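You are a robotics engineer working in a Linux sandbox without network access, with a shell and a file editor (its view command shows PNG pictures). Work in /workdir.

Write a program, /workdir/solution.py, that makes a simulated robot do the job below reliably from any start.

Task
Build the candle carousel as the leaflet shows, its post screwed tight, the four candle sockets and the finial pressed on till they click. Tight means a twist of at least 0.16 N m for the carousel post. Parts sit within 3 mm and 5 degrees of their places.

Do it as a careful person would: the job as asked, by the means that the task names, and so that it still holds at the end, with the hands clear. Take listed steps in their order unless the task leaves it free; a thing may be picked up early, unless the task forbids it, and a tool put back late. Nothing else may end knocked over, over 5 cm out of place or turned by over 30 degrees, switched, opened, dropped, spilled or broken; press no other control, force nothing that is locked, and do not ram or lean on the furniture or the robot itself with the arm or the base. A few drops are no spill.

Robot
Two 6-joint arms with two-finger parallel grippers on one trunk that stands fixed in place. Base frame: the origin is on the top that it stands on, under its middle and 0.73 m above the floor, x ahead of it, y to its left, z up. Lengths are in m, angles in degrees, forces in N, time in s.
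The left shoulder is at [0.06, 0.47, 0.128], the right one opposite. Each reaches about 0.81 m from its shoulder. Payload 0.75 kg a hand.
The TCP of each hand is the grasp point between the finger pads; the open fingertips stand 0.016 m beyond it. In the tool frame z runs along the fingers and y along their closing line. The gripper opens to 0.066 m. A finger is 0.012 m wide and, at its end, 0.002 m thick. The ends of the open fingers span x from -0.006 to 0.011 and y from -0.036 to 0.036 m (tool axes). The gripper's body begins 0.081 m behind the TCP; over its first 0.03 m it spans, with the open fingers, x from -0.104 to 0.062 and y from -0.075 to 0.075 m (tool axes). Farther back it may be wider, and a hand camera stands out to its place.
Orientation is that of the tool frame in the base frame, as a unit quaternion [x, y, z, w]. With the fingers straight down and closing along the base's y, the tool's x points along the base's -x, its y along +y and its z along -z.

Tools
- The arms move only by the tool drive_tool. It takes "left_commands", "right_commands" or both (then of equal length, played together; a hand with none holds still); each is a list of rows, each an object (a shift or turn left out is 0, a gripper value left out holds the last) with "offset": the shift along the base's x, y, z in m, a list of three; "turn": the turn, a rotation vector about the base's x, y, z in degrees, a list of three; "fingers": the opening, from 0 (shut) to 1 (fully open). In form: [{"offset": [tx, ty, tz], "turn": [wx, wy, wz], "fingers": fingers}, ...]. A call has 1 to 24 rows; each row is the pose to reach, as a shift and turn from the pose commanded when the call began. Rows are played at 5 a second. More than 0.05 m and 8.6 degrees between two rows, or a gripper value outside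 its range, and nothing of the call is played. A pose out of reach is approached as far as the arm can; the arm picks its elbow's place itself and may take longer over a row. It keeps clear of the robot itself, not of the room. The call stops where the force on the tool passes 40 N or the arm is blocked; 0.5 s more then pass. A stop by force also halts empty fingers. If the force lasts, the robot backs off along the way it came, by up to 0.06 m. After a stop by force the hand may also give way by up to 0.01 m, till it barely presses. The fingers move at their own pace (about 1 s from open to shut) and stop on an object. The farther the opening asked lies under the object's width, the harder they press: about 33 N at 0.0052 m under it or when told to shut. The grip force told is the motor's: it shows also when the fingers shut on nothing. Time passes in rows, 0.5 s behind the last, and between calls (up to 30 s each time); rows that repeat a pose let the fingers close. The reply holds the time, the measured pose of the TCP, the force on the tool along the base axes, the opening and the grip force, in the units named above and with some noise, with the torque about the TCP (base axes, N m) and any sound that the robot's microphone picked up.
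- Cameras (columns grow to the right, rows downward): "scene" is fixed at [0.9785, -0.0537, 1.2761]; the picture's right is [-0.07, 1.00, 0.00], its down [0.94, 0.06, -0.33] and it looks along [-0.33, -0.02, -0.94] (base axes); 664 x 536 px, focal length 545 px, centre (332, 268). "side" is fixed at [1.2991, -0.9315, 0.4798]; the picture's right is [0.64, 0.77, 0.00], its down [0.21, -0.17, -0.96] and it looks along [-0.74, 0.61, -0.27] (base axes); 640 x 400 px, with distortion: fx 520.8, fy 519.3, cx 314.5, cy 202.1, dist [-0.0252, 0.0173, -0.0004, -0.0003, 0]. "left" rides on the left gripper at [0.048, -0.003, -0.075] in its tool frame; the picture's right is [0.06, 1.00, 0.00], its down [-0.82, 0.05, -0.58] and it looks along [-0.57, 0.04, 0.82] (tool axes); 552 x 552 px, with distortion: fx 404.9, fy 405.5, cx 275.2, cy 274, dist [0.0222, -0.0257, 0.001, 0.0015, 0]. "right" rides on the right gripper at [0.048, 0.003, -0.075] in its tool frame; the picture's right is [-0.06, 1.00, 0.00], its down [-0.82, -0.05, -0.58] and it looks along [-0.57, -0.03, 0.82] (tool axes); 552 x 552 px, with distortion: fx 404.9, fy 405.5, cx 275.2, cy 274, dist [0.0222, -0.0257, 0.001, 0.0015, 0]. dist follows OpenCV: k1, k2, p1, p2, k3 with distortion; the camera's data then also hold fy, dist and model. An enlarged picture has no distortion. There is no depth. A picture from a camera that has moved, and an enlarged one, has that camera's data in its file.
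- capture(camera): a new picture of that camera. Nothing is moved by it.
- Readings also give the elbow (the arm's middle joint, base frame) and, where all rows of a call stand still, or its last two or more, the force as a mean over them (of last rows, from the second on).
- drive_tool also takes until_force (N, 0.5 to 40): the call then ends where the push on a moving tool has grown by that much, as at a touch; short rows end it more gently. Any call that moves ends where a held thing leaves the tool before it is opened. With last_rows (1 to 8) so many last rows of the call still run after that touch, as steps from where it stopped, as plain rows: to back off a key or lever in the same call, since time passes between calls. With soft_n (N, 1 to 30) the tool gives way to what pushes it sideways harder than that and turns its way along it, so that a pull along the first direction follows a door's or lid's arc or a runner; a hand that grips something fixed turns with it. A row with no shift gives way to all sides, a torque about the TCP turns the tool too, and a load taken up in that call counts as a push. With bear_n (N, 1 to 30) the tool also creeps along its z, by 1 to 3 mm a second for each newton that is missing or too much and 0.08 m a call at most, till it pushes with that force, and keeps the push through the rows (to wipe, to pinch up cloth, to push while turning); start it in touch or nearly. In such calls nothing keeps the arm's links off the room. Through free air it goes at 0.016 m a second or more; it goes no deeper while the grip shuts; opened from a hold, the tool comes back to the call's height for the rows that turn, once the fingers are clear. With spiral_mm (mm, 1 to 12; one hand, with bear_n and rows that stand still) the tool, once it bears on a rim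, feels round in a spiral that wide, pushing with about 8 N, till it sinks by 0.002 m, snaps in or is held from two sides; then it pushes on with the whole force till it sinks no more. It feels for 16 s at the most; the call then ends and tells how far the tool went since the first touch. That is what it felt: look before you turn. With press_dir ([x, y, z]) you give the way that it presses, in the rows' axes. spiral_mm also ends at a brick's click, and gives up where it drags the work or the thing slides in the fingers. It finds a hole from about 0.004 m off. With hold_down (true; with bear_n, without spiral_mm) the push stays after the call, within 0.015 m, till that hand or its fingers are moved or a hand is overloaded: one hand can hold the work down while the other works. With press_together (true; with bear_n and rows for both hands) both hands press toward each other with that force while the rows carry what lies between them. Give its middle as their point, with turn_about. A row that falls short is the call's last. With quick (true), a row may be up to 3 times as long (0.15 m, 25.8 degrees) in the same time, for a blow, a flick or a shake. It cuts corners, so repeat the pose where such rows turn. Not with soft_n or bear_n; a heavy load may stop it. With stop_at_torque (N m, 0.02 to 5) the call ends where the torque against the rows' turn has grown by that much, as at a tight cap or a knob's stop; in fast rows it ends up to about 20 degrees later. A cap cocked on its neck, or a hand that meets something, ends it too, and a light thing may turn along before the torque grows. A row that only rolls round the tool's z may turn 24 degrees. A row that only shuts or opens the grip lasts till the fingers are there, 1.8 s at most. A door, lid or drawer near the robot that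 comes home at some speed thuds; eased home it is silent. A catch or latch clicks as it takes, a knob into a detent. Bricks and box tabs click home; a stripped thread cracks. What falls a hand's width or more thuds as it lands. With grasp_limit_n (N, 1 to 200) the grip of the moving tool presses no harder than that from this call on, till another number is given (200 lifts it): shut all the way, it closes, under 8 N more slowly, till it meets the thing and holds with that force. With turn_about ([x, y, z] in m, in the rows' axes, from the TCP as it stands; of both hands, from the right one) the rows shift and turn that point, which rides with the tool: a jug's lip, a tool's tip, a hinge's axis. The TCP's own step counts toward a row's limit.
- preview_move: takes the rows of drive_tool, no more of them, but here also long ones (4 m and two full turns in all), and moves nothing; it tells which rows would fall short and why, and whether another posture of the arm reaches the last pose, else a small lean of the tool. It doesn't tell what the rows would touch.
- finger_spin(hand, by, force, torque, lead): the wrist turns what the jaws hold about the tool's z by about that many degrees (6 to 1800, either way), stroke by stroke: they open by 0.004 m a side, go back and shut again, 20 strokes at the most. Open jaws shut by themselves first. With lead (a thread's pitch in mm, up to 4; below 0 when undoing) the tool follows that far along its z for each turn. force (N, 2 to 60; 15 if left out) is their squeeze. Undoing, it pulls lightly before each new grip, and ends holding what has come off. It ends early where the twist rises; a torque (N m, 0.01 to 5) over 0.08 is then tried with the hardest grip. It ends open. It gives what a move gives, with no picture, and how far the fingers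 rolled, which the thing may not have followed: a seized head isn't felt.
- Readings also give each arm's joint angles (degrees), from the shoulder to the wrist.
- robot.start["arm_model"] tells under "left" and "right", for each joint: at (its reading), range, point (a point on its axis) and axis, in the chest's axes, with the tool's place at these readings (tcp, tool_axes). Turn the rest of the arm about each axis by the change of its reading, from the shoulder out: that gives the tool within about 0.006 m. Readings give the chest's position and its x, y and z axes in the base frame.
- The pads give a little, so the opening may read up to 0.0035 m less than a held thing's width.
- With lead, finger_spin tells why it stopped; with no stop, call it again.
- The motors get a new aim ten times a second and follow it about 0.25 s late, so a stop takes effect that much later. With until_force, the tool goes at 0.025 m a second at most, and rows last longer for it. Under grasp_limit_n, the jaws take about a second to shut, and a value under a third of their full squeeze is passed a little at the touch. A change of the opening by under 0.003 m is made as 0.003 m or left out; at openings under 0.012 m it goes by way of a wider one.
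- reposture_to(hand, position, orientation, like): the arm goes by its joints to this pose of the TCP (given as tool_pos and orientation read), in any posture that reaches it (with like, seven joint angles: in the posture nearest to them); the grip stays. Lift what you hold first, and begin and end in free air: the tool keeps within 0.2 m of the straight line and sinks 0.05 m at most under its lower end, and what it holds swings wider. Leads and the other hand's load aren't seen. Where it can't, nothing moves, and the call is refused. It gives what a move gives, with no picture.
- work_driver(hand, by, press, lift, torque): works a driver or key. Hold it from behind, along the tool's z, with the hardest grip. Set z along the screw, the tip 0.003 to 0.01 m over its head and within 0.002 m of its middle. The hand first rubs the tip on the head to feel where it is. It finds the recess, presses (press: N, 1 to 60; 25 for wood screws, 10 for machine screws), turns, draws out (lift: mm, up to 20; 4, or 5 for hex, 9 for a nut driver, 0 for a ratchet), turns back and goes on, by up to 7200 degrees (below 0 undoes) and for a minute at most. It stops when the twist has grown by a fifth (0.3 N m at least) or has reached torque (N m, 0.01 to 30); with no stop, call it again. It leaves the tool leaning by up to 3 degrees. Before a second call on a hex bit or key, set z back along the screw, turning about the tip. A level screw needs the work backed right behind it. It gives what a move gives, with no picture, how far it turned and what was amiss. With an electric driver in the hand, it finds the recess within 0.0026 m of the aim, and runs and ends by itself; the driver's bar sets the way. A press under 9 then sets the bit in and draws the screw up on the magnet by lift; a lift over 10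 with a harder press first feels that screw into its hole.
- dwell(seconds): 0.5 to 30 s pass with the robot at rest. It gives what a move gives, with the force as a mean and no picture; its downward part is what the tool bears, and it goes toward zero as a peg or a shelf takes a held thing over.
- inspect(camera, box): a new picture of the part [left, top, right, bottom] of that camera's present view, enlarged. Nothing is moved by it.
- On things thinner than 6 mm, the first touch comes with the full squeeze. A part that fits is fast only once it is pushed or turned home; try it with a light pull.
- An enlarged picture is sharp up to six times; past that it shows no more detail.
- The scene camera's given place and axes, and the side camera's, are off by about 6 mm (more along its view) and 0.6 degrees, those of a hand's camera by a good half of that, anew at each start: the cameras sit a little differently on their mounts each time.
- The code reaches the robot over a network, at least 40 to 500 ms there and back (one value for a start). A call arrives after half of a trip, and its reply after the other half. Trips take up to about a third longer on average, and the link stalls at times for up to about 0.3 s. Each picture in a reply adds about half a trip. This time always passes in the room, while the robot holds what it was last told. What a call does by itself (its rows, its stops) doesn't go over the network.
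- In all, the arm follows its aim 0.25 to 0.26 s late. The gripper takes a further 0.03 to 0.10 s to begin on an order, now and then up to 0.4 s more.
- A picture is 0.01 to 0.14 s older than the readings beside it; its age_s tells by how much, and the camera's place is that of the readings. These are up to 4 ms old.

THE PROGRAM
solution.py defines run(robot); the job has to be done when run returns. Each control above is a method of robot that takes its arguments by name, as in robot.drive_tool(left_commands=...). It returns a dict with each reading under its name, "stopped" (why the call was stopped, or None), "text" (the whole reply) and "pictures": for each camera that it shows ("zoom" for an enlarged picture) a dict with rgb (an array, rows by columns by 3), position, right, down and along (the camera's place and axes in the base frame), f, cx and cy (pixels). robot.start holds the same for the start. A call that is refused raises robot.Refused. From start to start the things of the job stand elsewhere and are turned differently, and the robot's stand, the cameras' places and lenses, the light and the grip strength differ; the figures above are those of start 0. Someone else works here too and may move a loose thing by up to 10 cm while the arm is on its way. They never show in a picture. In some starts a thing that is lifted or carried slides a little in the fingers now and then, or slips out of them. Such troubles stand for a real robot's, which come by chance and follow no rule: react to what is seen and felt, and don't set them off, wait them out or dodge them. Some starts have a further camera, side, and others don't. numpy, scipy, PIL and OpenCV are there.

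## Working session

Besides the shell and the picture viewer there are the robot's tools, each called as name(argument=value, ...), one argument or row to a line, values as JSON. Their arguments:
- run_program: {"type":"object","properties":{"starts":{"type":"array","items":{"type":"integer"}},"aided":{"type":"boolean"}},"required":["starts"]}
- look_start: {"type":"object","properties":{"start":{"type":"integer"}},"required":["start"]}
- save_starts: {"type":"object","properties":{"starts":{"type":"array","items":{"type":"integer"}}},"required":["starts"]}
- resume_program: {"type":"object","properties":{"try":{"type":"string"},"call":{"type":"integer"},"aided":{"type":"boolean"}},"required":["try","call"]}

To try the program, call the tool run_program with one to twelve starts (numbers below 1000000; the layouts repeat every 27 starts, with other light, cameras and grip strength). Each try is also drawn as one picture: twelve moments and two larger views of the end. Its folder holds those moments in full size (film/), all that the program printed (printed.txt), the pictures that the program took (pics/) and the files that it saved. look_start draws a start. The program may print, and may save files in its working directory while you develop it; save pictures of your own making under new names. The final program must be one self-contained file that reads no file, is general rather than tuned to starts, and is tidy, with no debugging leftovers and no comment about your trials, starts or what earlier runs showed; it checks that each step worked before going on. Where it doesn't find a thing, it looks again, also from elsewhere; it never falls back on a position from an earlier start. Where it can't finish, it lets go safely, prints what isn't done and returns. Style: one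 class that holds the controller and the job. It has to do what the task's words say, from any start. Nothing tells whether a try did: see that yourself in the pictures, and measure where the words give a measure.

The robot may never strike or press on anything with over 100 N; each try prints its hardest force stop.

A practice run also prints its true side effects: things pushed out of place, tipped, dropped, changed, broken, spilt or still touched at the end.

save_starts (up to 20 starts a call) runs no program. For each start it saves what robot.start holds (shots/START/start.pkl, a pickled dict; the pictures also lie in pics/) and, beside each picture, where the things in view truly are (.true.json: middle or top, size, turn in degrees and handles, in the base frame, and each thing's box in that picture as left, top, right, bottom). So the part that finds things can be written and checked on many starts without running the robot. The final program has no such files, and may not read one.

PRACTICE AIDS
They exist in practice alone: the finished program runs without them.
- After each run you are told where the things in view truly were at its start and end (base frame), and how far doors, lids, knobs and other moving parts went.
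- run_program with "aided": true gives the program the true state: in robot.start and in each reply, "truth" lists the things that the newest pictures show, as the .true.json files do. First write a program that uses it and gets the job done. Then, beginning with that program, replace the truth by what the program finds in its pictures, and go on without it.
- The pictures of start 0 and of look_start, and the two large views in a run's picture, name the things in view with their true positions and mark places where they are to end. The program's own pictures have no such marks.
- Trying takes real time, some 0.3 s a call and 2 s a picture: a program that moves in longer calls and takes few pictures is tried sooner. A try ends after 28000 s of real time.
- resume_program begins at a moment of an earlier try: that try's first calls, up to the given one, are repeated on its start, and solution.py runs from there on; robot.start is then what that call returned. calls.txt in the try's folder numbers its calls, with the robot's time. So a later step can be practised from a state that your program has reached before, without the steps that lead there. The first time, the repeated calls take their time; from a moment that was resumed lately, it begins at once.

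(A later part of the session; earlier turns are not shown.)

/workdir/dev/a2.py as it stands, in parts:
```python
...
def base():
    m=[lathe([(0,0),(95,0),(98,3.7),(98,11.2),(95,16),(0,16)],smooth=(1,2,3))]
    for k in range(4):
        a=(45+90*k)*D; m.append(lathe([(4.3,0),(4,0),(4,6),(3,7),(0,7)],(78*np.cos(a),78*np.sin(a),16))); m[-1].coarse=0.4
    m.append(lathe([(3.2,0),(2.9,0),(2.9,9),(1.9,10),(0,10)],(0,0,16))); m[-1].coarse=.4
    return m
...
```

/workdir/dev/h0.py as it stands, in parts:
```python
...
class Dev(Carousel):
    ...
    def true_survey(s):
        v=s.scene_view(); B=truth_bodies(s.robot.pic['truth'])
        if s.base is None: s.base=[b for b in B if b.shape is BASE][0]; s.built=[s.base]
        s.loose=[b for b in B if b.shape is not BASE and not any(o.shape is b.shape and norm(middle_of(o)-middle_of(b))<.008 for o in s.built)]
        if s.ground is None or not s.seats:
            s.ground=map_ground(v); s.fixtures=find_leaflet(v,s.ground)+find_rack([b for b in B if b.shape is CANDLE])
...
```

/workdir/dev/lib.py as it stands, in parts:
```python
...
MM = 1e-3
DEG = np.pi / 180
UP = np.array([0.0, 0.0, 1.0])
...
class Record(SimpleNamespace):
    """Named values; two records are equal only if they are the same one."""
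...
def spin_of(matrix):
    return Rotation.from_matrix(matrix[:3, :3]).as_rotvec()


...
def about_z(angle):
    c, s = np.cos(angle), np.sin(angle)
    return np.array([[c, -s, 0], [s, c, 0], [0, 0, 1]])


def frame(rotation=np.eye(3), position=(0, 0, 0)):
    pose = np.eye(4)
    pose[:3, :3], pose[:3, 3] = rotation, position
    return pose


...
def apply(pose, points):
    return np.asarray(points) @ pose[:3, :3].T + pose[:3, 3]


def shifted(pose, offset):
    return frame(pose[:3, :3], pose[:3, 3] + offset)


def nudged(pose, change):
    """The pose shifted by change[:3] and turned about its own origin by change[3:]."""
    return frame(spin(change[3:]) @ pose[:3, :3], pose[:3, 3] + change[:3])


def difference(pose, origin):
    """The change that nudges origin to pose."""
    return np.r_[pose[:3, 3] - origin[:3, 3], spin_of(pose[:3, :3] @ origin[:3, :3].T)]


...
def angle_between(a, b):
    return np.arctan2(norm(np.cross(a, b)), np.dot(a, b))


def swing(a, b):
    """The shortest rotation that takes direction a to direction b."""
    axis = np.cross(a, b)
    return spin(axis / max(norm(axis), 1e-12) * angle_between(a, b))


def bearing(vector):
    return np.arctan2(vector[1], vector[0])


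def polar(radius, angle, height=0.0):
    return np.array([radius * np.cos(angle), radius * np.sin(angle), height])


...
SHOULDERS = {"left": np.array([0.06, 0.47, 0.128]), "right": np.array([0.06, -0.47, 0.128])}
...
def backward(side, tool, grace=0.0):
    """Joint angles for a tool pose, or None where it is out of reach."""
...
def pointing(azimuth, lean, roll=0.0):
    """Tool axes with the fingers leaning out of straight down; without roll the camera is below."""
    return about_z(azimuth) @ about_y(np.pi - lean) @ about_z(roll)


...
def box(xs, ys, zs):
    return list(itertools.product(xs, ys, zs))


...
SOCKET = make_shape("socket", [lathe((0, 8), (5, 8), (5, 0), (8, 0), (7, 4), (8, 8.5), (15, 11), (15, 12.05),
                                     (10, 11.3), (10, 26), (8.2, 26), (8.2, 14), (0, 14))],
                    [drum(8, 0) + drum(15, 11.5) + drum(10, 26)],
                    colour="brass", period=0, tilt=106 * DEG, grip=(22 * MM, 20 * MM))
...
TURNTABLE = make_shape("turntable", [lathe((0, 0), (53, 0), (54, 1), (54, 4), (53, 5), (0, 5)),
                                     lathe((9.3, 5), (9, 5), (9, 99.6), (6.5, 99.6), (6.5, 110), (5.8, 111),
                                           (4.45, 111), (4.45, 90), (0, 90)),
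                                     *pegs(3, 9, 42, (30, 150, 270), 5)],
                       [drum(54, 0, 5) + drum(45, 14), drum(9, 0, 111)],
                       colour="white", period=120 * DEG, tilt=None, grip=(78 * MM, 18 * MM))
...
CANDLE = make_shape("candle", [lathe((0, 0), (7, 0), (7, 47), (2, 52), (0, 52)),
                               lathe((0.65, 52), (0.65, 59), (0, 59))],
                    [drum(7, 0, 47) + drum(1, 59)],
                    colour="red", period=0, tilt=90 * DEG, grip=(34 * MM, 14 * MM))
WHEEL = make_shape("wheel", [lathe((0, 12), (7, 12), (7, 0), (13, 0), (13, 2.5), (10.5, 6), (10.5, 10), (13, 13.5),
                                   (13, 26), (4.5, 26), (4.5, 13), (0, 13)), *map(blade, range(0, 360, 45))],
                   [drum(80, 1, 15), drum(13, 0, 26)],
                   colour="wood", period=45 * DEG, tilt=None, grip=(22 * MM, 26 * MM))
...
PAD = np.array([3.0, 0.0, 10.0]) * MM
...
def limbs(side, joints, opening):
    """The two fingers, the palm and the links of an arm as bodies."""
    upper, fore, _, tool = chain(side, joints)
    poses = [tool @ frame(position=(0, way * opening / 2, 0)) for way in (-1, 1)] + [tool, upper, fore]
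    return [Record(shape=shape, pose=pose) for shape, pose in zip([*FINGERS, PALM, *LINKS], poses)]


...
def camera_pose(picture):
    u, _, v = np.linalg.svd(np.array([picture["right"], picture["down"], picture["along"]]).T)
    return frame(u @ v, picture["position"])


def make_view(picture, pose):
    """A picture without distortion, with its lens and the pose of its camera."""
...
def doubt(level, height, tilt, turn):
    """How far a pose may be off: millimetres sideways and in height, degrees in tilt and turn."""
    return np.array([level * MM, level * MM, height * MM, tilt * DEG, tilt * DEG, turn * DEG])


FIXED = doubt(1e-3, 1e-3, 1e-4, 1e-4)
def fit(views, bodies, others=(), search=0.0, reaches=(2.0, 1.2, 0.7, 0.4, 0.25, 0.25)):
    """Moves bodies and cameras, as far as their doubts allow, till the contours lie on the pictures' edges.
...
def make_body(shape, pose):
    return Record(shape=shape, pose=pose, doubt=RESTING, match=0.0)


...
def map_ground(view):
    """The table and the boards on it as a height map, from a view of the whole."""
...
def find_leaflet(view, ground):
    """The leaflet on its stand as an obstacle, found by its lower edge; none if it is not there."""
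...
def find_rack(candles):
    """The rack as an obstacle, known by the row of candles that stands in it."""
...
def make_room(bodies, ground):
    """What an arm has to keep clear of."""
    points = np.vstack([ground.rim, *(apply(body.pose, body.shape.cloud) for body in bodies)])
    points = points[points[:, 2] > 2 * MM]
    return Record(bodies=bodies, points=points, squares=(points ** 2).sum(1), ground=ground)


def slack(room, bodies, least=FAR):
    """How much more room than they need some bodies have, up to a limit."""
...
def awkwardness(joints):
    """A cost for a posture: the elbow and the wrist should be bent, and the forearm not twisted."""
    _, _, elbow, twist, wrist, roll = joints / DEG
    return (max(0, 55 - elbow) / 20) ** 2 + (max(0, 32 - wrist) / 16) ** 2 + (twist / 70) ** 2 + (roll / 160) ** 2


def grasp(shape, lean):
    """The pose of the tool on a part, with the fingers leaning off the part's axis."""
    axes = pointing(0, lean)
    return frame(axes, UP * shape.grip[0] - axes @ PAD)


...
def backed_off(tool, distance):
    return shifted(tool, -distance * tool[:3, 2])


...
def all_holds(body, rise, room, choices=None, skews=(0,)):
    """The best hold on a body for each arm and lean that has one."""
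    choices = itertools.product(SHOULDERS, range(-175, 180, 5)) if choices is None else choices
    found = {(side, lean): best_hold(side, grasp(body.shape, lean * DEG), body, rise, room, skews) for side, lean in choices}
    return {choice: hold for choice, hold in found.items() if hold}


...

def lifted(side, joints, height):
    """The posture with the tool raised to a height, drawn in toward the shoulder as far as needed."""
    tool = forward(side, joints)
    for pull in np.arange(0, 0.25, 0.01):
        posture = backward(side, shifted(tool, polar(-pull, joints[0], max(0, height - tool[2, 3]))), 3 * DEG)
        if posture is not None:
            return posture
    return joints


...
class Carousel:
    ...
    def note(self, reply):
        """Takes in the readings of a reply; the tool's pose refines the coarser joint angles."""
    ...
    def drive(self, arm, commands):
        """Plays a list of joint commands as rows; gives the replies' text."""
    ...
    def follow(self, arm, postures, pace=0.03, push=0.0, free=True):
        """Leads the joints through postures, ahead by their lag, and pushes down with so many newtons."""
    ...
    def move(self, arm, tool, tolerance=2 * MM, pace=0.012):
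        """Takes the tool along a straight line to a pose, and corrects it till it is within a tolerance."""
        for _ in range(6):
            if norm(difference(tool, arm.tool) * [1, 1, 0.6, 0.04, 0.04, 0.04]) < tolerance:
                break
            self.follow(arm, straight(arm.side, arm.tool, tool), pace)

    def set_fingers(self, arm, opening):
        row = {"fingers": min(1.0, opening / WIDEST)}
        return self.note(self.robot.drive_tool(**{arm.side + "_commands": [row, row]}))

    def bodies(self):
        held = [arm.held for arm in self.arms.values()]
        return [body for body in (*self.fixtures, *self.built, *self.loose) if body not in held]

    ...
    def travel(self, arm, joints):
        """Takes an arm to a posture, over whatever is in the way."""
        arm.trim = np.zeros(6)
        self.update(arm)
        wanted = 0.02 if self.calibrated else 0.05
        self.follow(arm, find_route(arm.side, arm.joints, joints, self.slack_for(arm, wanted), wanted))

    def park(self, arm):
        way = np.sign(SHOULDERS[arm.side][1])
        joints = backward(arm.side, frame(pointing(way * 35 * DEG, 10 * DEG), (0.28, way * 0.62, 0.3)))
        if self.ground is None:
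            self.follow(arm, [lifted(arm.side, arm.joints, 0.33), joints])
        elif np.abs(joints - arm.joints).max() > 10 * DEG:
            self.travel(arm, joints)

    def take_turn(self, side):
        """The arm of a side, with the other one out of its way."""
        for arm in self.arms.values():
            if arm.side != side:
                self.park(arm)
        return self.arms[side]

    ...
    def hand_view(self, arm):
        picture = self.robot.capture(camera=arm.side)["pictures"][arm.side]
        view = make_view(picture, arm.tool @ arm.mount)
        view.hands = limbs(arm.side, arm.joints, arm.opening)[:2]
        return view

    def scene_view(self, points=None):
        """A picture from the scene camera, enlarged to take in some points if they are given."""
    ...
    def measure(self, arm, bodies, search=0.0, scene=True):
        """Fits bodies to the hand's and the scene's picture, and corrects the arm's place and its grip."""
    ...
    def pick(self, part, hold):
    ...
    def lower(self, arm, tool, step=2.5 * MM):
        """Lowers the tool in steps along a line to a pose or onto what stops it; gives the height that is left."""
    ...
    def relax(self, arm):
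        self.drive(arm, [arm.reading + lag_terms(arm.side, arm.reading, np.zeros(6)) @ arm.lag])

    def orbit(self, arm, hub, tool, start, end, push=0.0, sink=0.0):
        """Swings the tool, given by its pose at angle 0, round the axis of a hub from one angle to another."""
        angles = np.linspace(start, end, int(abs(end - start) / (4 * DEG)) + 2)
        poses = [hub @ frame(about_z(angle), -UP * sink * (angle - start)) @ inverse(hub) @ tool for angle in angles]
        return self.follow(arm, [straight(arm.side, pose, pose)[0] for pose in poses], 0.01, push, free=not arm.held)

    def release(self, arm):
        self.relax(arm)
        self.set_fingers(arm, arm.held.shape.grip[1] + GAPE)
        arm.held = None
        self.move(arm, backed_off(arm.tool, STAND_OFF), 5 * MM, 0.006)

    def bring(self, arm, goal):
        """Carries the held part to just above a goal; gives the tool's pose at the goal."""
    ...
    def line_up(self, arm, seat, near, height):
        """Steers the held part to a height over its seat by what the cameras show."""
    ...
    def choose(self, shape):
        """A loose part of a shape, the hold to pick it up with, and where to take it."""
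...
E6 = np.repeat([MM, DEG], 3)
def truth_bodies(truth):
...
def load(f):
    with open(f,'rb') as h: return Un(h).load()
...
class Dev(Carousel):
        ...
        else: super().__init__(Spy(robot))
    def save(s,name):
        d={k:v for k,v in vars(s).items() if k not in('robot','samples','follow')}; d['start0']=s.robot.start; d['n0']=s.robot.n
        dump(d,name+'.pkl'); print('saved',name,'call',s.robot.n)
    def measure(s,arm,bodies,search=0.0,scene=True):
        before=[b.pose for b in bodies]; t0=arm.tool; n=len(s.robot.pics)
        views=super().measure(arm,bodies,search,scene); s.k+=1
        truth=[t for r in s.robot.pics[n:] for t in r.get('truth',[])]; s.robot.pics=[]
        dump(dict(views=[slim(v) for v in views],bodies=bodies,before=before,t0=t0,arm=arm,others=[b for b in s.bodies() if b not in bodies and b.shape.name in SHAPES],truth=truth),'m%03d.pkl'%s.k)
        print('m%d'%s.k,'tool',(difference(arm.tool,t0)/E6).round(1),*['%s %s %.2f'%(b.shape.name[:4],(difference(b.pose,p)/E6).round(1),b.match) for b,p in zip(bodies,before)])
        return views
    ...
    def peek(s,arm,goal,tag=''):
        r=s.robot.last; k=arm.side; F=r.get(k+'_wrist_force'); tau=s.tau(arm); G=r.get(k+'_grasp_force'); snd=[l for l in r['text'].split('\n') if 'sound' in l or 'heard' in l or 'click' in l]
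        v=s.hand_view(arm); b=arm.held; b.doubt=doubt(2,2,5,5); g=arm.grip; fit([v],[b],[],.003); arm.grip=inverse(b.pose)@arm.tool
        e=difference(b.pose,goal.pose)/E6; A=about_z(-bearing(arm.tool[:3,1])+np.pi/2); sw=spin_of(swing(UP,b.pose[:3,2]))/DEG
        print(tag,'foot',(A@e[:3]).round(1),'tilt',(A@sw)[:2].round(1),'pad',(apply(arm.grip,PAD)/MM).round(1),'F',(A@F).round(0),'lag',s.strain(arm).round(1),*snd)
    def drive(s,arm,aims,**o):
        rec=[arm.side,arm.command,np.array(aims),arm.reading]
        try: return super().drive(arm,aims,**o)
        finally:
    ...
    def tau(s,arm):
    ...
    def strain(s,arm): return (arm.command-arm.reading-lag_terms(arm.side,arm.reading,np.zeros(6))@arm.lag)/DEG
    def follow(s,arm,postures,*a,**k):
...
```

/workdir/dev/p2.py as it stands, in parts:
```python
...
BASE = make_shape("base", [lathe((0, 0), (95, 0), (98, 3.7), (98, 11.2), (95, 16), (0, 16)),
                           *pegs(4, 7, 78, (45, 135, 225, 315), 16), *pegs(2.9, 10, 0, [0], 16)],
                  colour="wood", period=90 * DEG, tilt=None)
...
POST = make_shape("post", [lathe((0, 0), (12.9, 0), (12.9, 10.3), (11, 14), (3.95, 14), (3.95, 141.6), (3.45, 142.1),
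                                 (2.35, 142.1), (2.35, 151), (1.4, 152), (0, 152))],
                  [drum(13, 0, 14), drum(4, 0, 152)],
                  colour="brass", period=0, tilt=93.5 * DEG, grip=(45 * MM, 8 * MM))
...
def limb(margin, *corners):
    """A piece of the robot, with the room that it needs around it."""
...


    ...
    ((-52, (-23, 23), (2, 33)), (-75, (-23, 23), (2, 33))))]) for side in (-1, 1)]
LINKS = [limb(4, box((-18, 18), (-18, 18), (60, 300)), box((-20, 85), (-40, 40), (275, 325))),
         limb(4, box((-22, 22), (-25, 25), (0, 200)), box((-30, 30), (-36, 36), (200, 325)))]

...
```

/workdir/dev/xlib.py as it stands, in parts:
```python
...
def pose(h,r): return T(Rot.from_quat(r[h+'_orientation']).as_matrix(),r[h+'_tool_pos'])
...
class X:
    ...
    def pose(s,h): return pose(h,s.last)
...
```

```bash
cd /workdir/dev; python - <<'E'
import re
s=open('p2.py').read()
s=s.replace("LINKS = [limb(4, box((-18, 18)","LINKS = [limb(10, box((-18, 18)").replace("         limb(4, box((-22, 22), (-25, 25), (0, 200))","         limb(10, box((-22, 22), (-25, 25), (0, 200))")
open('p2.py','w').write(s)
E
cat > e10.py <<'E'
def tr(c,tag=''):
    c.scene_view(apply(c.base.pose,BASE.cloud)); T={t['name'][9:]:t for t in c.robot.pic['truth']}
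    print(tag,*['%s %s y%d t%s'%(k,T[k]['centre'],T[k]['yaw'],T[k]['tilt']) for k in('base','post') if k in T])
def run(robot):
    c=Dev(robot,'/workdir/runs/017_start0/s2.pkl'); arm=c.arms['right']; post=arm.held; seat=[s for s in c.seats if s.shape is POST][0]
    c.release(arm); c.loose.remove(post); c.built.append(post); tr(c,'rel')
    arm=c.take_turn('left'); c.set_fingers(arm,.018)
    grip=grasp(POST,35*DEG); A0,A1=30*DEG,-120*DEG
    def hub(): return frame(position=post.pose[:3,3])
    def at(a): return hub()@frame(about_z(a))@grip
    c.travel(arm,backward('left',backed_off(at(A0),.04))); c.move(arm,backed_off(at(A0),.02))
    for n in range(12):
        post.doubt=doubt(2,.5,1,.01); c.base.doubt=doubt(2,.1,.1,3); c.measure(arm,[post,c.base],.003,scene=n==0)
        c.move(arm,at(A0),.8*MM); c.set_fingers(arm,0); H=hub(); T=H@grip
        if n==0: c.save('s3')
        for a,b in ((A0,(A0+A1)/2),((A0+A1)/2,A1)):
            c.orbit(arm,H,T,a,b,push=2); print('  lag',c.strain(arm).round(1),'tau',c.tau(arm)[3:],'err',(difference(arm.tool,H@frame(about_z(b))@grip)/E6).round(1))
        c.relax(arm); c.set_fingers(arm,.018); tr(c,'n%d'%n); c.orbit(arm,H,T,A1,A0); print('call',c.robot.n)
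E
./mk e10.py
```

```text
(no output)
```

resume_program(
  try="runs/017_start0",
  call=80,
  aided=true,
)

```text
start 0: the program ran to its end; ended at 563 s after 166 calls; force stops 0; side effects: none; picture: runs/018_start0/film.png
truly, at the start (base frame, m): carousel base middle [0.464, 0.068, 0.013], turned -160.0 degrees; carousel candle middle [0.65, -0.318, 0.04], turned 94.0 degrees; carousel candle middle [0.606, -0.321, 0.04], turned 94.0 degrees; carousel candle middle [0.562, -0.324, 0.04], turned 94.0 degrees; carousel candle middle [0.518, -0.328, 0.04], turned 94.0 degrees; carousel turntable middle [0.636, 0.344, 0.066], turned 160.0 degrees; choir figure middle [0.479, -0.292, 0.031], turned -136.0 degrees; choir figure middle [0.402, -0.257, 0.031], turned -53.0 degrees; choir figure middle [0.589, -0.202, 0.031], turned 136.0 degrees; carousel fan wheel middle [0.378, 0.449, 0.023], turned 43.0 degrees; carousel post middle [0.412, -0.17, 0.086], turned 94.0 degrees; candle socket middle [0.542, -0.277, 0.023], turned 105.0 degrees; candle socket middle [0.641, -0.185, 0.023], turned -88.0 degrees; candle socket middle [0.491, -0.096, 0.013], turned -1.0 degrees; candle socket middle [0.516, -0.178, 0.023], turned 62.0 degrees; carousel finial middle [0.642, 0.475, 0.008], turned 36.0 degrees
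truly, at the end (base frame, m): carousel base middle [0.452, 0.082, 0.013], turned -165.0 degrees; carousel candle middle [0.65, -0.318, 0.04], turned 94.0 degrees; carousel candle middle [0.606, -0.321, 0.04], turned 94.0 degrees; carousel candle middle [0.562, -0.324, 0.04], turned 94.0 degrees; carousel candle middle [0.518, -0.328, 0.04], turned 94.0 degrees; carousel turntable middle [0.636, 0.344, 0.066], turned 160.0 degrees; choir figure middle [0.479, -0.292, 0.031], turned -136.0 degrees; choir figure middle [0.402, -0.257, 0.031], turned -53.0 degrees; choir figure middle [0.589, -0.202, 0.031], turned 136.0 degrees; carousel fan wheel middle [0.378, 0.449, 0.023], turned 43.0 degrees; carousel post middle [0.452, 0.082, 0.092], turned -10.0 degrees; candle socket middle [0.542, -0.277, 0.023], turned 105.0 degrees; candle socket middle [0.641, -0.185, 0.023], turned -88.0 degrees; candle socket middle [0.491, -0.096, 0.013], turned -1.0 degrees; candle socket middle [0.516, -0.178, 0.023], turned 62.0 degrees; carousel finial middle [0.642, 0.475, 0.008], turned 36.0 degrees
.  -0.2]
n5 base [0.459, 0.075, 0.013] y-161 t0 post [0.459, 0.075, 0.094] y-169 t0
call 164
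m12 tool [ 0.6 -0.6 -0.2 -0.  -0.  -0.1] post [-1.   1.  -0.4 -0.2  0.2 -0. ] 0.89 base [-1.   0.9  0.  -0.  -0.  -0.3] 0.96
  lag [ 0.1  0.6  0.1 -0.4  0.4  0.4] tau [-0.11 -0.31 -0.03] err [ 0.  -0.8  2.8 -0.2 -0.4  0. ]
  lag [ 0.1  0.5  0.   0.2 -0.3 -0.1] tau [-0.    1.28  0.01] err [-2.3 -0.4  1.4  0.   0.1 -0.4]
n6 base [0.457, 0.077, 0.013] y-162 t0 post [0.457, 0.077, 0.093] y49 t0
call 179
m13 tool [ 0.6 -0.6  0.3  0.  -0.  -0.1] post [-1.2  1.  -0.3 -0.1  0.1  0. ] 0.89 base [-0.9  1.   0.  -0.  -0.  -0.4] 0.97
  lag [ 0.   0.8 -0.1  0.1  0.6 -0.3] tau [-0.06 -0.81 -0.03] err [-0.3  0.   3.  -0.3 -0.4 -0.3]
  lag [ 0.2  0.8 -0.4  0.   0.1  0.1] tau [-0.    1.51  0.03] err [-2.   0.1  1.2  0.1 -0.1 -0. ]
n7 base [0.456, 0.079, 0.013] y-163 t0 post [0.456, 0.079, 0.093] y-91 t0
call 194
m14 tool [ 0.6 -0.4  0.1  0.  -0.1 -0.1] post [-1.3  0.6 -0.  -0.  -0.1  0. ] 0.92 base [-0.9  1.   0.  -0.   0.  -0.7] 0.97
  lag [ 0.1  0.6  0.1 -0.4  0.2  0.3] tau [ 0.1  -0.19  0.06] err [-0.2  0.5  1.4  0.1 -0.2 -0. ]
  lag [-0.   0.4  0.  -0.1 -0.2 -0.3] tau [0.16 1.89 0.12] err [-0.5  1.4 -0.6  0.2 -0.1 -0.3]
n8 base [0.455, 0.08, 0.013] y-163 t0 post [0.455, 0.08, 0.093] y121 t0
call 205
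m15 tool [ 0.5 -0.6 -0.3 -0.   0.  -0.1] post [-1.2  0.8 -0.3 -0.3  0.4  0. ] 0.87 base [-0.9  1.   0.  -0.  -0.  -0.9] 0.98
  lag [-0.1  0.6  0.1  0.5  0.2 -0.9] tau [0.02 0.07 0.03] err [ 0.3  0.5  2.3 -0.1 -0.2 -0.4]
  lag [ 0.   0.5 -0.1  0.1  0.1 -0.1] tau [0.14 0.45 0.03] err [-0.3  0.3  0.5  0.  -0.1 -0.1]
n9 base [0.453, 0.08, 0.013] y-164 t0 post [0.453, 0.08, 0.092] y-8 t0
call 219
m16 tool [ 0.5 -0.  -0.1  0.   0.  -0. ] post [-1.1 -0.1 -0.2 -0.   0.1  0. ] 0.90 base [-1.   0.2  0.  -0.  -0.  -0.8] 0.97
  lag [-0.   0.8 -0.1 -0.5  0.4  0.4] tau [ 0.04 -0.59 -0.  ] err [ 0.4  1.2  3.2 -0.1 -0.4  0.1]
  lag [-0.   0.5  0.1 -0.   0.1 -0. ] tau [ 0.04 -0.41  0.05] err [ 0.6  0.6  1.   0.1 -0.3  0. ]
n10 base [0.452, 0.081, 0.013] y-164 t0 post [0.452, 0.081, 0.092] y-9 t0
call 231
m17 tool [ 0.3 -0.2 -0.   0.  -0.1 -0. ] post [-0.5  0.4 -0.  -0.   0.1 -0. ] 0.94 base [-0.6  0.3  0.  -0.   0.  -0.3] 0.96
  lag [-0.1  0.7  0.1 -0.5  0.   0.3] tau [ 0.   -0.51 -0.01] err [ 0.7  1.4  2.5  0.1 -0.2  0.1]
  lag [-0.1  0.4  0.1  0.   0.1 -0.3] tau [0.21 1.13 0.05] err [ 0.8  1.1  0.   0.  -0.3 -0.1]
n11 base [0.452, 0.082, 0.013] y-165 t0 post [0.452, 0.082, 0.092] y-10 t0
call 246
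```

```bash
cd /workdir/runs/018_start0; cat printed.txt | cut -c1-150 | head -34; tail -5 calls.txt; sed -n '1,3p;94,112p' calls.txt
```

```text
rel base [0.465, 0.068, 0.013] y-160 t0 post [0.465, 0.068, 0.096] y-14 t0
m6 tool [-0.  -0.3  0.3  0.  -0.1 -0.1] post [-1.2 -0.5 -0.5 -0.8  1.2  0. ] 0.79 base [ 0.4  0.2  0.   0.   0.  -0.1] 0.88
saved s3 call 94
  lag [ 0.1  0.4  0.1 -0.3  0.2  0.1] tau [-0.04  0.11 -0.04] err [-0.7  0.3 -0.4  0.2 -0.1 -0.1]
  lag [ 0.1  0.4  0.2 -0.3 -0.1  0.2] tau [-0.06  1.46  0.03] err [ 0.   0.8 -0.7  0.4 -0.1  0. ]
n0 base [0.465, 0.069, 0.013] y-161 t0 post [0.465, 0.069, 0.096] y-158 t0
call 101
m7 tool [-0.  -0.5 -0.2 -0.1  0.1 -0. ] post [ 0.2  0.9 -0.8  0.4 -0.7 -0. ] 0.82 base [-0.1  0.6  0.   0.  -0.  -0.2] 0.96
  lag [ 0.1  0.5  0.1 -0.4  0.3  0.5] tau [-0.03 -0.13  0.03] err [-0.5 -0.3  1.  -0.  -0.2  0.1]
  lag [ 0.1  0.5  0.1  0.2 -0.1 -0. ] tau [-0.05  1.42 -0.02] err [-0.9 -0.2  0.8 -0.   0.1 -0.1]
n1 base [0.464, 0.07, 0.013] y-161 t0 post [0.464, 0.07, 0.095] y54 t0
call 113
m8 tool [ 0.2 -0.2  0.  -0.  -0.  -0. ] post [-0.2  0.5 -0.9  0.2 -0.3  0. ] 0.91 base [-0.5  0.2  0.   0.   0.   0. ] 0.96
  lag [ 0.1  0.5  0.  -0.5  0.5  0.5] tau [-0.02  0.03  0.03] err [-0.4 -0.1  0.6 -0.1 -0.2  0.1]
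  lag [ 0.2  0.6 -0.2 -0.   0.2  0.2] tau [ 0.09  0.01 -0.04] err [-1.2 -0.4  0.1  0.2 -0.1  0.1]
n2 base [0.463, 0.071, 0.013] y-161 t0 post [0.463, 0.071, 0.095] y-88 t0
call 124
m9 tool [ 0.1 -0.4 -0.1 -0.   0.  -0. ] post [-0.2  0.9 -0.7  0.  -0.2  0. ] 0.89 base [-0.2  0.6  0.  -0.  -0.   0.1] 0.94
  lag [ 0.1  0.6 -0.1  0.   0.6  0. ] tau [-0.12 -0.5  -0.07] err [-0.6 -0.4  1.3 -0.3 -0.2 -0. ]
  lag [ 0.2  0.8 -0.5  0.2  0.3  0.1] tau [-0.13  1.22 -0.03] err [-2.  -0.4  0.8  0.  -0.   0.1]
n3 base [0.462, 0.072, 0.013] y-161 t0 post [0.462, 0.072, 0.095] y121 t0
call 137
m10 tool [ 0.5 -0.5  0.2 -0.  -0.  -0.1] post [-0.7  0.8 -0.5  0.1 -0.1 -0. ] 0.88 base [-0.9  0.8  0.  -0.  -0.  -0.2] 0.97
  lag [ 0.1  0.5  0.  -0.2  0.5  0.2] tau [-0.07 -0.44 -0.02] err [-0.7 -0.7  1.4 -0.2 -0.2 -0. ]
  lag [ 0.1  0.7 -0.5  0.3  0.2 -0.1] tau [-0.09  1.74  0.01] err [-2.2 -0.4  0.7 -0.1  0.1 -0. ]
n4 base [0.461, 0.074, 0.013] y-161 t0 post [0.461, 0.074, 0.094] y-20 t0
call 152
m11 tool [ 0.5 -0.5  0.1 -0.  -0.  -0.1] post [-0.9  0.9 -0.4  0.  -0.1 -0. ] 0.91 base [-0.9  0.9  0.  -0.  -0.  -0.4] 0.98
  lag [ 0.1  0.6  0.  -0.2  0.4  0.2] tau [-0.02 -0.19  0.01] err [-0.7 -0.4  1.4 -0.1 -0.2 -0. ]
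  lag [ 0.2  0.6 -0.4  0.1  0.2 -0.1] tau [-0.13  1.16 -0.01] err [-2.1 -0.2  0.1  0.1 -0.  -0.2]
n5 base [0.459, 0.075, 0.013] y-161 t0 post [0.459, 0.075, 0.094] y-169 t0
call 164
m12 tool [ 0.6 -0.6 -0.2 -0.  -0.  -0.1] post [-1.   1.  -0.4 -0.2  0.2 -0. ] 0.89 base [-1.   0.9  0.  -0.  -0.  -0.3] 0.96
  lag [ 0.1  0.6  0.1 -0.4  0.4  0.4] tau [-0.11 -0.31 -0.03] err [ 0.  -0.8  2.8 -0.2 -0.4  0. ]
242 553.2 s drive_tool
243 554.6 s drive_tool
244 554.9 s inspect
245 560.7 s drive_tool
246 563.3 s drive_tool
1 4.9 s drive_tool
2 8.7 s drive_tool
3 9.0 s capture
94 224.2 s drive_tool
95 228.8 s drive_tool
96 233.2 s drive_tool
97 234.2 s drive_tool
98 235.6 s drive_tool
99 235.9 s inspect
100 241.7 s drive_tool
101 244.3 s drive_tool
102 244.6 s capture
103 246.7 s drive_tool
104 248.5 s drive_tool
105 250.1 s drive_tool
106 251.7 s drive_tool
107 256.3 s drive_tool
108 260.8 s drive_tool
109 261.8 s drive_tool
110 263.2 s drive_tool
111 263.5 s inspect
112 269.3 s drive_tool
```

View /workdir/runs/018_start0/film.png

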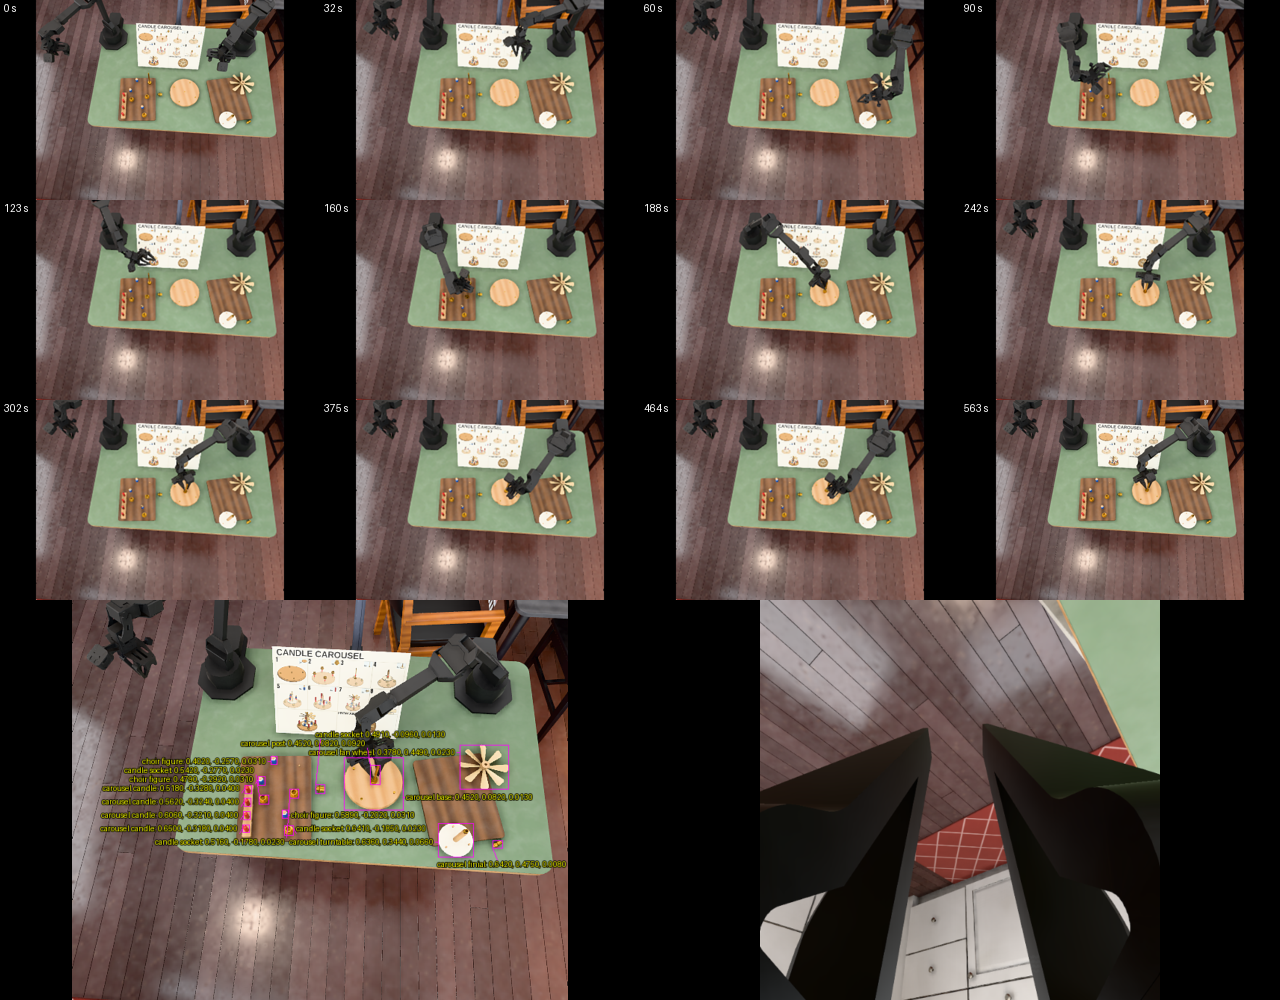

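```bash
cd /workdir/dev; python - <<'E'
s=open('p5.py').read()
s=s.replace('''def grasp(shape, lean):
    """The pose of the tool on a part, with the fingers leaning off the part's axis."""
    axes = pointing(0, lean)
    return frame(axes, UP * shape.grip[0] - axes @ PAD)
''','''def grasp(height, lean):
    """The pose of the tool on a part, with the pads at a height and the fingers leaning off the part's axis."""
    axes = pointing(0, lean)
    return frame(axes, UP * height - axes @ PAD)
''').replace("grasp(body.shape, lean * DEG)","grasp(body.shape.grip[0], lean * DEG)")
s=s.replace('''def lifted(side''','''def best_sweep(hub, grips, opening, room, enough):
    """The arm, grip and angles for the widest easy swing of the hand round the axis of a hub."""
    sweeps = []
    for side, grip in itertools.product(SHOULDERS, grips):
        run = []
        for angle in bearing(SHOULDERS[side] - hub[:3, 3]) + np.arange(-180, 362, 3) * DEG:
            tool = hub @ frame(about_z(angle)) @ grip
            joints, before = backward(side, tool), backward(side, backed_off(tool, 0.02))
            if (joints is not None and before is not None and awkwardness(joints) < 2.5
                    and (not run or np.abs(joints - run[-1][1]).max() < 15 * DEG)
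                    and slack(room, limbs(side, joints, opening), 2 * MM) > 0):
                run.append((angle, joints))
                continue
            while len(run) > 1 and run[-1][0] - run[0][0] > enough:
                run.pop(0 if awkwardness(run[0][1]) > awkwardness(run[-1][1]) else -1)
            if len(run) > 3:
                merit = (run[-1][0] - run[0][0]) / enough - 0.1 * np.mean([awkwardness(joints) for _, joints in run])
                sweeps.append(Record(side=side, grip=grip, start=run[-1][0], end=run[0][0], merit=merit))
            run = []
    return max(sweeps, key=lambda sweep: sweep.merit, default=None)


def lifted(side''')
open('p5.py','w').write(s)
s=open('h0.py').read()
s=s.replace('''    def save(s,name):''','''    def catch_up(s,run,call):
        with open(run+'/drive.pkl','rb') as f:
            try:
                while True:
                    r=pickle.load(f)
                    if r[7]<=call: a=s.arms[r[0]]; a.command=r[2][-1]; a.lag=r[8]
            except EOFError: pass
        s.robot.n=call; s.note(s.robot.r.start)
    def tr(s,tag='',names=('base','post')):
        s.scene_view(apply(s.base.pose,BASE.cloud)); print(tag,*['%s %s y%d t%s'%(t['name'].split()[-1],t['centre'],t['yaw'],t['tilt']) for t in s.robot.pic['truth'] if t['name'].split()[-1] in names])
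    def save(s,name):''')
open('h0.py','w').write(s)
E
./mk; cat > t_sw.py <<'E'
import lib as L
from lib import *
for s in (0,1,3,4,8,11,15,16):
    log=pickle.load(open(f'runs/010_start{s}/log.pkl','rb')); B=truth_bodies(log[0]['truth']); p=log[0]['pictures']['scene']; v=make_view(p,camera_pose(p)); v.doubt=doubt(6,10,.6,.6)
    big=[b for b in B if b.shape in(BASE,TURNTABLE,WHEEL)]; fit([v],big,B,search=.03,reaches=(8,6,4,3,2)); v.doubt=FIXED
    g=map_ground(v); fx=find_leaflet(v,g)+find_rack([b for b in B if b.shape is CANDLE]); t=time.time()
    base=[b for b in B if b.shape is BASE][0]; P=base.pose; at=lambda r,a,z:P@frame(position=polar(r*MM,a*DEG,z*MM))
    B=[b for b in B if b.shape not in(SOCKET,POST)]+[make_body(SOCKET,at(78,45+90*k,16)) for k in range(4)]+[make_body(POST,at(0,0,16))]
    room=make_room(B+fx,g); hub=frame(position=at(0,0,16)[:3,3]); out=[]
    f=lambda w:'-' if w is None else '%s lean%d %d..%d (%d) m%.2f'%(w.side[0],round(np.arctan2(w.grip[0,2],-w.grip[2,2])/DEG),w.start/DEG,w.end/DEG,(w.start-w.end)/DEG,w.merit)
    print(s,P[:2,3],'shaft',f(best_sweep(hub,[grasp(.045,l*DEG) for l in(30,35,40,45,50)],.017,room,150*DEG)),
      '| foot dn',f(best_sweep(hub,[grasp(.009,l*DEG) for l in range(44,62,2)],.033,room,60*DEG)),'| up',f(best_sweep(hub,[grasp(.009,-l*DEG) for l in range(36,56,2)],.033,room,60*DEG)),'%.1fs'%(time.time()-t))
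E
python t_sw.py
```

```text
0 [0.46 0.07] shaft l lean30 390..240 (149) m0.97 | foot dn r lean44 83..26 (57) m0.92 | up l lean-42 108..48 (59) m0.92 2.7s
1 [0.48 0.03] shaft l lean35 385..241 (144) m0.92 | foot dn l lean44 385..325 (59) m0.91 | up l lean-42 118..58 (59) m0.91 2.6s
3 [0.49 0.05] shaft l lean40 348..240 (108) m0.67 | foot dn r lean44 80..23 (57) m0.91 | up l lean-42 117..57 (59) m0.91 2.5s
4 [0.45 0.08] shaft l lean30 386..239 (147) m0.95 | foot dn r lean44 81..24 (56) m0.91 | up l lean-42 101..41 (59) m0.93 2.9s
8 [0.49 0.08] shaft l lean30 390..243 (147) m0.95 | foot dn r lean44 81..24 (57) m0.93 | up l lean-42 114..54 (59) m0.92 2.3s
11 [ 0.48 -0.02] shaft l lean45 373..247 (126) m0.77 | foot dn r lean44 -243..-303 (59) m0.92 | up r lean-44 -57..-117 (59) m0.90 2.6s
15 [0.46 0.05] shaft l lean30 388..238 (149) m0.97 | foot dn l lean44 37..-22 (59) m0.91 | up l lean-42 109..49 (59) m0.92 2.7s
16 [0.47 0.08] shaft l lean30 388..241 (147) m0.95 | foot dn r lean44 83..26 (57) m0.93 | up l lean-42 466..406 (59) m0.92 2.5s
```

```bash
cd /workdir/dev; cat > e11.py <<'E'
def run(robot):
    c=Dev(robot,'/workdir/runs/018_start0/s3.pkl'); c.catch_up('/workdir/runs/018_start0',246); arm=c.arms['left']; post=c.built[-1]
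    c.base.pose=shifted(c.base.pose,[-.012,.013,0])@frame(about_z(-4*DEG)); post.pose=c.base.pose@frame(position=UP*.016)
    post.doubt=doubt(2,.5,1,.01); c.base.doubt=doubt(2,.1,.1,3); c.measure(arm,[post,c.base],.003)
    c.move(arm,backed_off(arm.tool,.05),5*MM); hub=frame(position=post.pose[:3,3])
    w=best_sweep(hub,[grasp(.009,-44*DEG)],.033,make_room(c.bodies(),c.ground),60*DEG); print(w.side,w.start/DEG,w.end/DEG)
    arm=c.take_turn(w.side); c.set_fingers(arm,.034)
    def at(a): return frame(about_z(a),post.pose[:3,3])@w.grip
    c.travel(arm,backward(w.side,backed_off(at(w.start),.05))); c.move(arm,backed_off(at(w.start),.02)); print(arm.joints/DEG)
    for k in range(2):
        post.doubt=doubt(2,.3,.3,.01); c.base.doubt=doubt(2,.1,.1,3); c.measure(arm,[post,c.base],.003,scene=k==0); c.move(arm,backed_off(at(w.start),.004*(1-k)),.8*MM)
    c.set_fingers(arm,0); print('width',arm.opening); c.save('s4'); hub=frame(position=post.pose[:3,3]); a=w.start
    def rd(tag):
        T=[]
        for _ in range(3): c.note(c.robot.dwell(seconds=.5)); T.append(c.tau(arm)[5])
        print(tag,'lag',c.strain(arm).round(1),'tau',np.array(T),'err',(difference(arm.tool,hub@frame(about_z(a))@w.grip)/E6).round(1))
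    rd('0')
    for k in range(7):
        c.orbit(arm,hub,hub@w.grip,a,a-8*DEG,push=.1); a-=8*DEG; rd('a%d'%(8*k+8)); c.tr()
    c.relax(arm); rd('relax'); c.set_fingers(arm,.034); rd('open'); c.tr(); c.save('s5')
E
./mk e11.py
```

```text
(no output)
```

resume_program(
  try="runs/018_start0",
  call=246,
  aided=true,
)

```text
start 0: the program ran to its end; ended at 656 s after 67 calls; force stops 0; side effects: none; picture: runs/019_start0/film.png
truly, at the start (base frame, m): carousel base middle [0.464, 0.068, 0.013], turned -160.0 degrees; carousel candle middle [0.65, -0.318, 0.04], turned 94.0 degrees; carousel candle middle [0.606, -0.321, 0.04], turned 94.0 degrees; carousel candle middle [0.562, -0.324, 0.04], turned 94.0 degrees; carousel candle middle [0.518, -0.328, 0.04], turned 94.0 degrees; carousel turntable middle [0.636, 0.344, 0.066], turned 160.0 degrees; choir figure middle [0.479, -0.292, 0.031], turned -136.0 degrees; choir figure middle [0.402, -0.257, 0.031], turned -53.0 degrees; choir figure middle [0.589, -0.202, 0.031], turned 136.0 degrees; carousel fan wheel middle [0.378, 0.449, 0.023], turned 43.0 degrees; carousel post middle [0.412, -0.17, 0.086], turned 94.0 degrees; candle socket middle [0.542, -0.277, 0.023], turned 105.0 degrees; candle socket middle [0.641, -0.185, 0.023], turned -88.0 degrees; candle socket middle [0.491, -0.096, 0.013], turned -1.0 degrees; candle socket middle [0.516, -0.178, 0.023], turned 62.0 degrees; carousel finial middle [0.642, 0.475, 0.008], turned 36.0 degrees
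truly, at the end (base frame, m): carousel base middle [0.454, 0.083, 0.013], turned 169.0 degrees; carousel candle middle [0.65, -0.318, 0.04], turned 94.0 degrees; carousel candle middle [0.606, -0.321, 0.04], turned 94.0 degrees; carousel candle middle [0.562, -0.324, 0.04], turned 94.0 degrees; carousel candle middle [0.518, -0.328, 0.04], turned 94.0 degrees; carousel turntable middle [0.636, 0.344, 0.066], turned 160.0 degrees; choir figure middle [0.479, -0.292, 0.031], turned -136.0 degrees; choir figure middle [0.402, -0.257, 0.031], turned -53.0 degrees; choir figure middle [0.589, -0.202, 0.031], turned 136.0 degrees; carousel fan wheel middle [0.378, 0.449, 0.023], turned 43.0 degrees; carousel post middle [0.454, 0.083, 0.092], turned -59.0 degrees; candle socket middle [0.542, -0.277, 0.023], turned 105.0 degrees; candle socket middle [0.641, -0.185, 0.023], turned -88.0 degrees; candle socket middle [0.491, -0.096, 0.013], turned -1.0 degrees; candle socket middle [0.516, -0.178, 0.023], turned 62.0 degrees; carousel finial middle [0.642, 0.475, 0.008], turned 36.0 degrees
m7 tool [-0.1  0.4 -0.3 -0.   0.1  0. ] post [-1.4  0.8  0.  -0.1  0.   0. ] 0.83 base [-1.3  0.8  0.   0.  -0.  -0.3] 0.88
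left 459.0447456930253 399.04474569302533
[-32.08  27.08  99.83 -60.28  37.11 -86.37]
m8 tool [-0.6  1.  -0.8  0.   0.  -0.3] post [ 0.1 -0.1 -0.1  0.  -0.2 -0. ] 0.91 base [-0.  -0.1 -0.  -0.  -0.   0. ] 0.85
m9 tool [ 0.  -0.1  0.3 -0.   0.1  0. ] post [-0.3  0.   0.1 -0.1  0.  -0. ] 0.95 base [-0.1  0.2 -0.   0.  -0.  -0.2] 0.94
width 0.0244
saved s4 call 266
0 lag [-0.   0.  -0.  -0.1 -0.   0.1] tau [-0.04 -0.07 -0.05] err [-0.2  0.3 -0.2  0.1  0.   0. ]
a8 lag [ 0.1 -0.   0.2 -0.4  0.   0.6] tau [-0.07 -0.11 -0.07] err [ 0.3 -0.4  0.1  0.2  0.1  0.1]
 base [0.452, 0.081, 0.013] y-165 t0 post [0.452, 0.081, 0.092] y-17 t0
a16 lag [ 0.   0.  -0.1  0.2  0.2  0.4] tau [-0.14 -0.15 -0.12] err [ 0.2 -0.5 -0.1 -0.1  0.3  0.5]
 base [0.452, 0.081, 0.013] y-166 t0 post [0.452, 0.081, 0.092] y-24 t0
a24 lag [-0.1  0.3 -0.4 -0.   0.4  0.2] tau [-0.07 -0.05 -0.1 ] err [ 0.5  1.2  0.1  0.2 -0.   0.5]
 base [0.452, 0.083, 0.013] y-169 t0 post [0.452, 0.083, 0.092] y-31 t0
a32 lag [-0.1 -0.   0.2 -0.3 -0.1  0.3] tau [-0.02 -0.   -0.01] err [ 0.9  0.8  0.   0.3 -0.   0. ]
 base [0.453, 0.082, 0.013] y-174 t0 post [0.452, 0.082, 0.092] y-39 t0
a40 lag [-0.1  0.   0.2 -0.2 -0.   0.4] tau [-0.1  -0.05 -0.07] err [1.  0.7 0.3 0.2 0.1 0.3]
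 base [0.453, 0.082, 0.013] y-179 t0 post [0.453, 0.082, 0.092] y-46 t0
a48 lag [-0.   0.3 -0.1 -0.4 -0.1  0.3] tau [ 0.03 -0.03 -0.03] err [ 0.2  1.3  1.1  0.4 -0.2  0. ]
 base [0.452, 0.082, 0.014] y175 t0 post [0.452, 0.082, 0.093] y-53 t0
a56 lag [-0.2  0.2 -0.  -0.2  0.   0.5] tau [-0.05 -0.03 -0.04] err [ 1.6  1.5  1.   0.3 -0.1  0.5]
 base [0.454, 0.082, 0.014] y169 t0 post [0.454, 0.082, 0.093] y-58 t0
relax lag [-0.  -0.1  0.1 -0.2 -0.  -0.1] tau [-0.01 -0.01 -0.01] err [ 1.8  2.2  0.1  0.5 -0.2  0.3]
open lag [ 0.   0.1 -0.1 -0.2  0.1 -0.2] tau [ 0.03 -0.01  0.03] err [ 1.8  1.9  1.   0.4 -0.3  0.4]
 base [0.454, 0.083, 0.013] y169 t0 post [0.454, 0.083, 0.092] y-59 t0
saved s5 call 313
```

```bash
cd /workdir/dev
cat > e12.py <<'E'
TIP=np.array([8,0,15])*MM
def run(robot):
    c=Dev(robot,'/workdir/runs/017_start0/s0.pkl')
    part,hold,seat=c.choose(SOCKET); arm=c.pick(part,hold); near=c.bring(arm,seat); tool=c.line_up(arm,seat,near,seat.depth+.003)
    print('lean',angle_between(tool[:3,2],-UP)/DEG,arm.joints/DEG); c.save('s1')
    c.lower(arm,tool); c.peek(arm,seat,'low'); c.relax(arm); c.set_fingers(arm,.029); arm.held=None; c.loose.remove(part); c.built.append(part)
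    c.move(arm,shifted(arm.tool,UP*.02),3*MM,.006); c.set_fingers(arm,.015); c.save('s2')
    def look(tag):
        part.doubt=doubt(2,2,5,5); v=c.hand_view(arm); fit([v],[part],[],.003); A=about_z(-bearing(arm.tool[:3,1])+np.pi/2)
        print(tag,'foot',(A@(part.pose[:3,3]-seat.pose[:3,3])/MM).round(1),'tilt',(A@spin_of(swing(UP,part.pose[:3,2])))[:2]/DEG,'%.2f'%part.match,'tip',(A@(apply(arm.tool,TIP)-seat.pose[:3,3])/MM).round(1),'F',(A@c.robot.last[arm.side+'_wrist_force']).round(0))
    look('rel')
    top=frame(tool[:3,:3],seat.pose[:3,3]+UP*.026-tool[:3,:3]@TIP); c.move(arm,shifted(top,UP*.008),.7*MM); c.lower(arm,top); look('touch')
    fix=np.zeros(6)
    for push in range(4,32,3):
        aim=shifted(top,UP*(arm.tool[2,3]-top[2,3]))
        text=c.follow(arm,[backward(arm.side,nudged(aim,fix),5*DEG)],push=push); e=difference(aim,arm.tool); e[2]=0; fix+=.6*e; look('p%d'%push)
        if 'click' in text: print(c.robot.last.keys(),text); break
    c.relax(arm); c.move(arm,shifted(top,UP*.02),3*MM); look('end'); c.tr('',('base','socket'))
E
./mk e12.py
```

```text
(no output)
```

resume_program(
  try="runs/017_start0",
  call=52,
  aided=true,
)

```text
start 0: the program crashed; ended at 164 s after 3 calls; force stops 0; side effects: none; picture: runs/020_start0/film.png
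truly, at the start (base frame, m): carousel base middle [0.464, 0.068, 0.013], turned -160.0 degrees; carousel candle middle [0.65, -0.318, 0.04], turned 94.0 degrees; carousel candle middle [0.606, -0.321, 0.04], turned 94.0 degrees; carousel candle middle [0.562, -0.324, 0.04], turned 94.0 degrees; carousel candle middle [0.518, -0.328, 0.04], turned 94.0 degrees; carousel turntable middle [0.636, 0.344, 0.066], turned 160.0 degrees; choir figure middle [0.479, -0.292, 0.031], turned -136.0 degrees; choir figure middle [0.402, -0.257, 0.031], turned -53.0 degrees; choir figure middle [0.589, -0.202, 0.031], turned 136.0 degrees; carousel fan wheel middle [0.378, 0.449, 0.023], turned 43.0 degrees; carousel post middle [0.412, -0.17, 0.086], turned 94.0 degrees; candle socket middle [0.542, -0.277, 0.023], turned 105.0 degrees; candle socket middle [0.641, -0.185, 0.023], turned -88.0 degrees; candle socket middle [0.491, -0.096, 0.013], turned -1.0 degrees; candle socket middle [0.516, -0.178, 0.023], turned 62.0 degrees; carousel finial middle [0.642, 0.475, 0.008], turned 36.0 degrees
truly, at the end (base frame, m): carousel base middle [0.464, 0.068, 0.013], turned -160.0 degrees; carousel candle middle [0.65, -0.318, 0.04], turned 94.0 degrees; carousel candle middle [0.606, -0.321, 0.04], turned 94.0 degrees; carousel candle middle [0.562, -0.324, 0.04], turned 94.0 degrees; carousel candle middle [0.518, -0.328, 0.04], turned 94.0 degrees; carousel turntable middle [0.636, 0.344, 0.066], turned 160.0 degrees; choir figure middle [0.479, -0.292, 0.031], turned -136.0 degrees; choir figure middle [0.402, -0.257, 0.031], turned -53.0 degrees; choir figure middle [0.589, -0.202, 0.031], turned 136.0 degrees; carousel fan wheel middle [0.378, 0.449, 0.023], turned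 43.0 degrees; carousel post middle [0.412, -0.17, 0.086], turned 94.0 degrees; candle socket middle [0.542, -0.277, 0.023], turned 105.0 degrees; candle socket middle [0.641, -0.185, 0.023], turned -88.0 degrees; candle socket middle [0.491, -0.096, 0.013], turned -1.0 degrees; candle socket middle [0.59, -0.15, 0.023], turned 62.0 degrees; carousel finial middle [0.642, 0.475, 0.008], turned 36.0 degrees
m1 tool [ 0.  0.  0.  0. -0.  0.] sock [-0.9 -0.8 -0.   0.  -0.  -0. ] 0.01
Traceback (most recent call last):
  File "solution.py", line 1481, in run
    part,hold,seat=c.choose(SOCKET); arm=c.pick(part,hold); near=c.bring(arm,seat); tool=c.line_up(arm,seat,near,seat.depth+.003)
                                         ~~~~~~^^^^^^^^^^^
  File "solution.py", line 1296, in pick
    raise Setback(f"the {part.shape.name} is not where it was")
<run_path>.Setback: the socket is not where it was
```

```bash
cd /workdir/dev; python - <<'E'
s=open('h0.py').read()
s=s.replace('''    def save(s,name):''','''    def get(s,shape):
        for k in range(3):
            part,hold,goal=s.choose(shape)
            try: return part,s.pick(part,hold),goal
            except Setback as e:
                print('setback',e); s.park(s.arms[hold.side]); s.true_survey()
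    def save(s,name):''')
open('h0.py','w').write(s)
s=open('e12.py').read()
s=s.replace("part,hold,seat=c.choose(SOCKET); arm=c.pick(part,hold);","part,arm,seat=c.get(SOCKET);")
open('e12.py','w').write(s)
E
./mk e12.py
```

```text
(no output)
```

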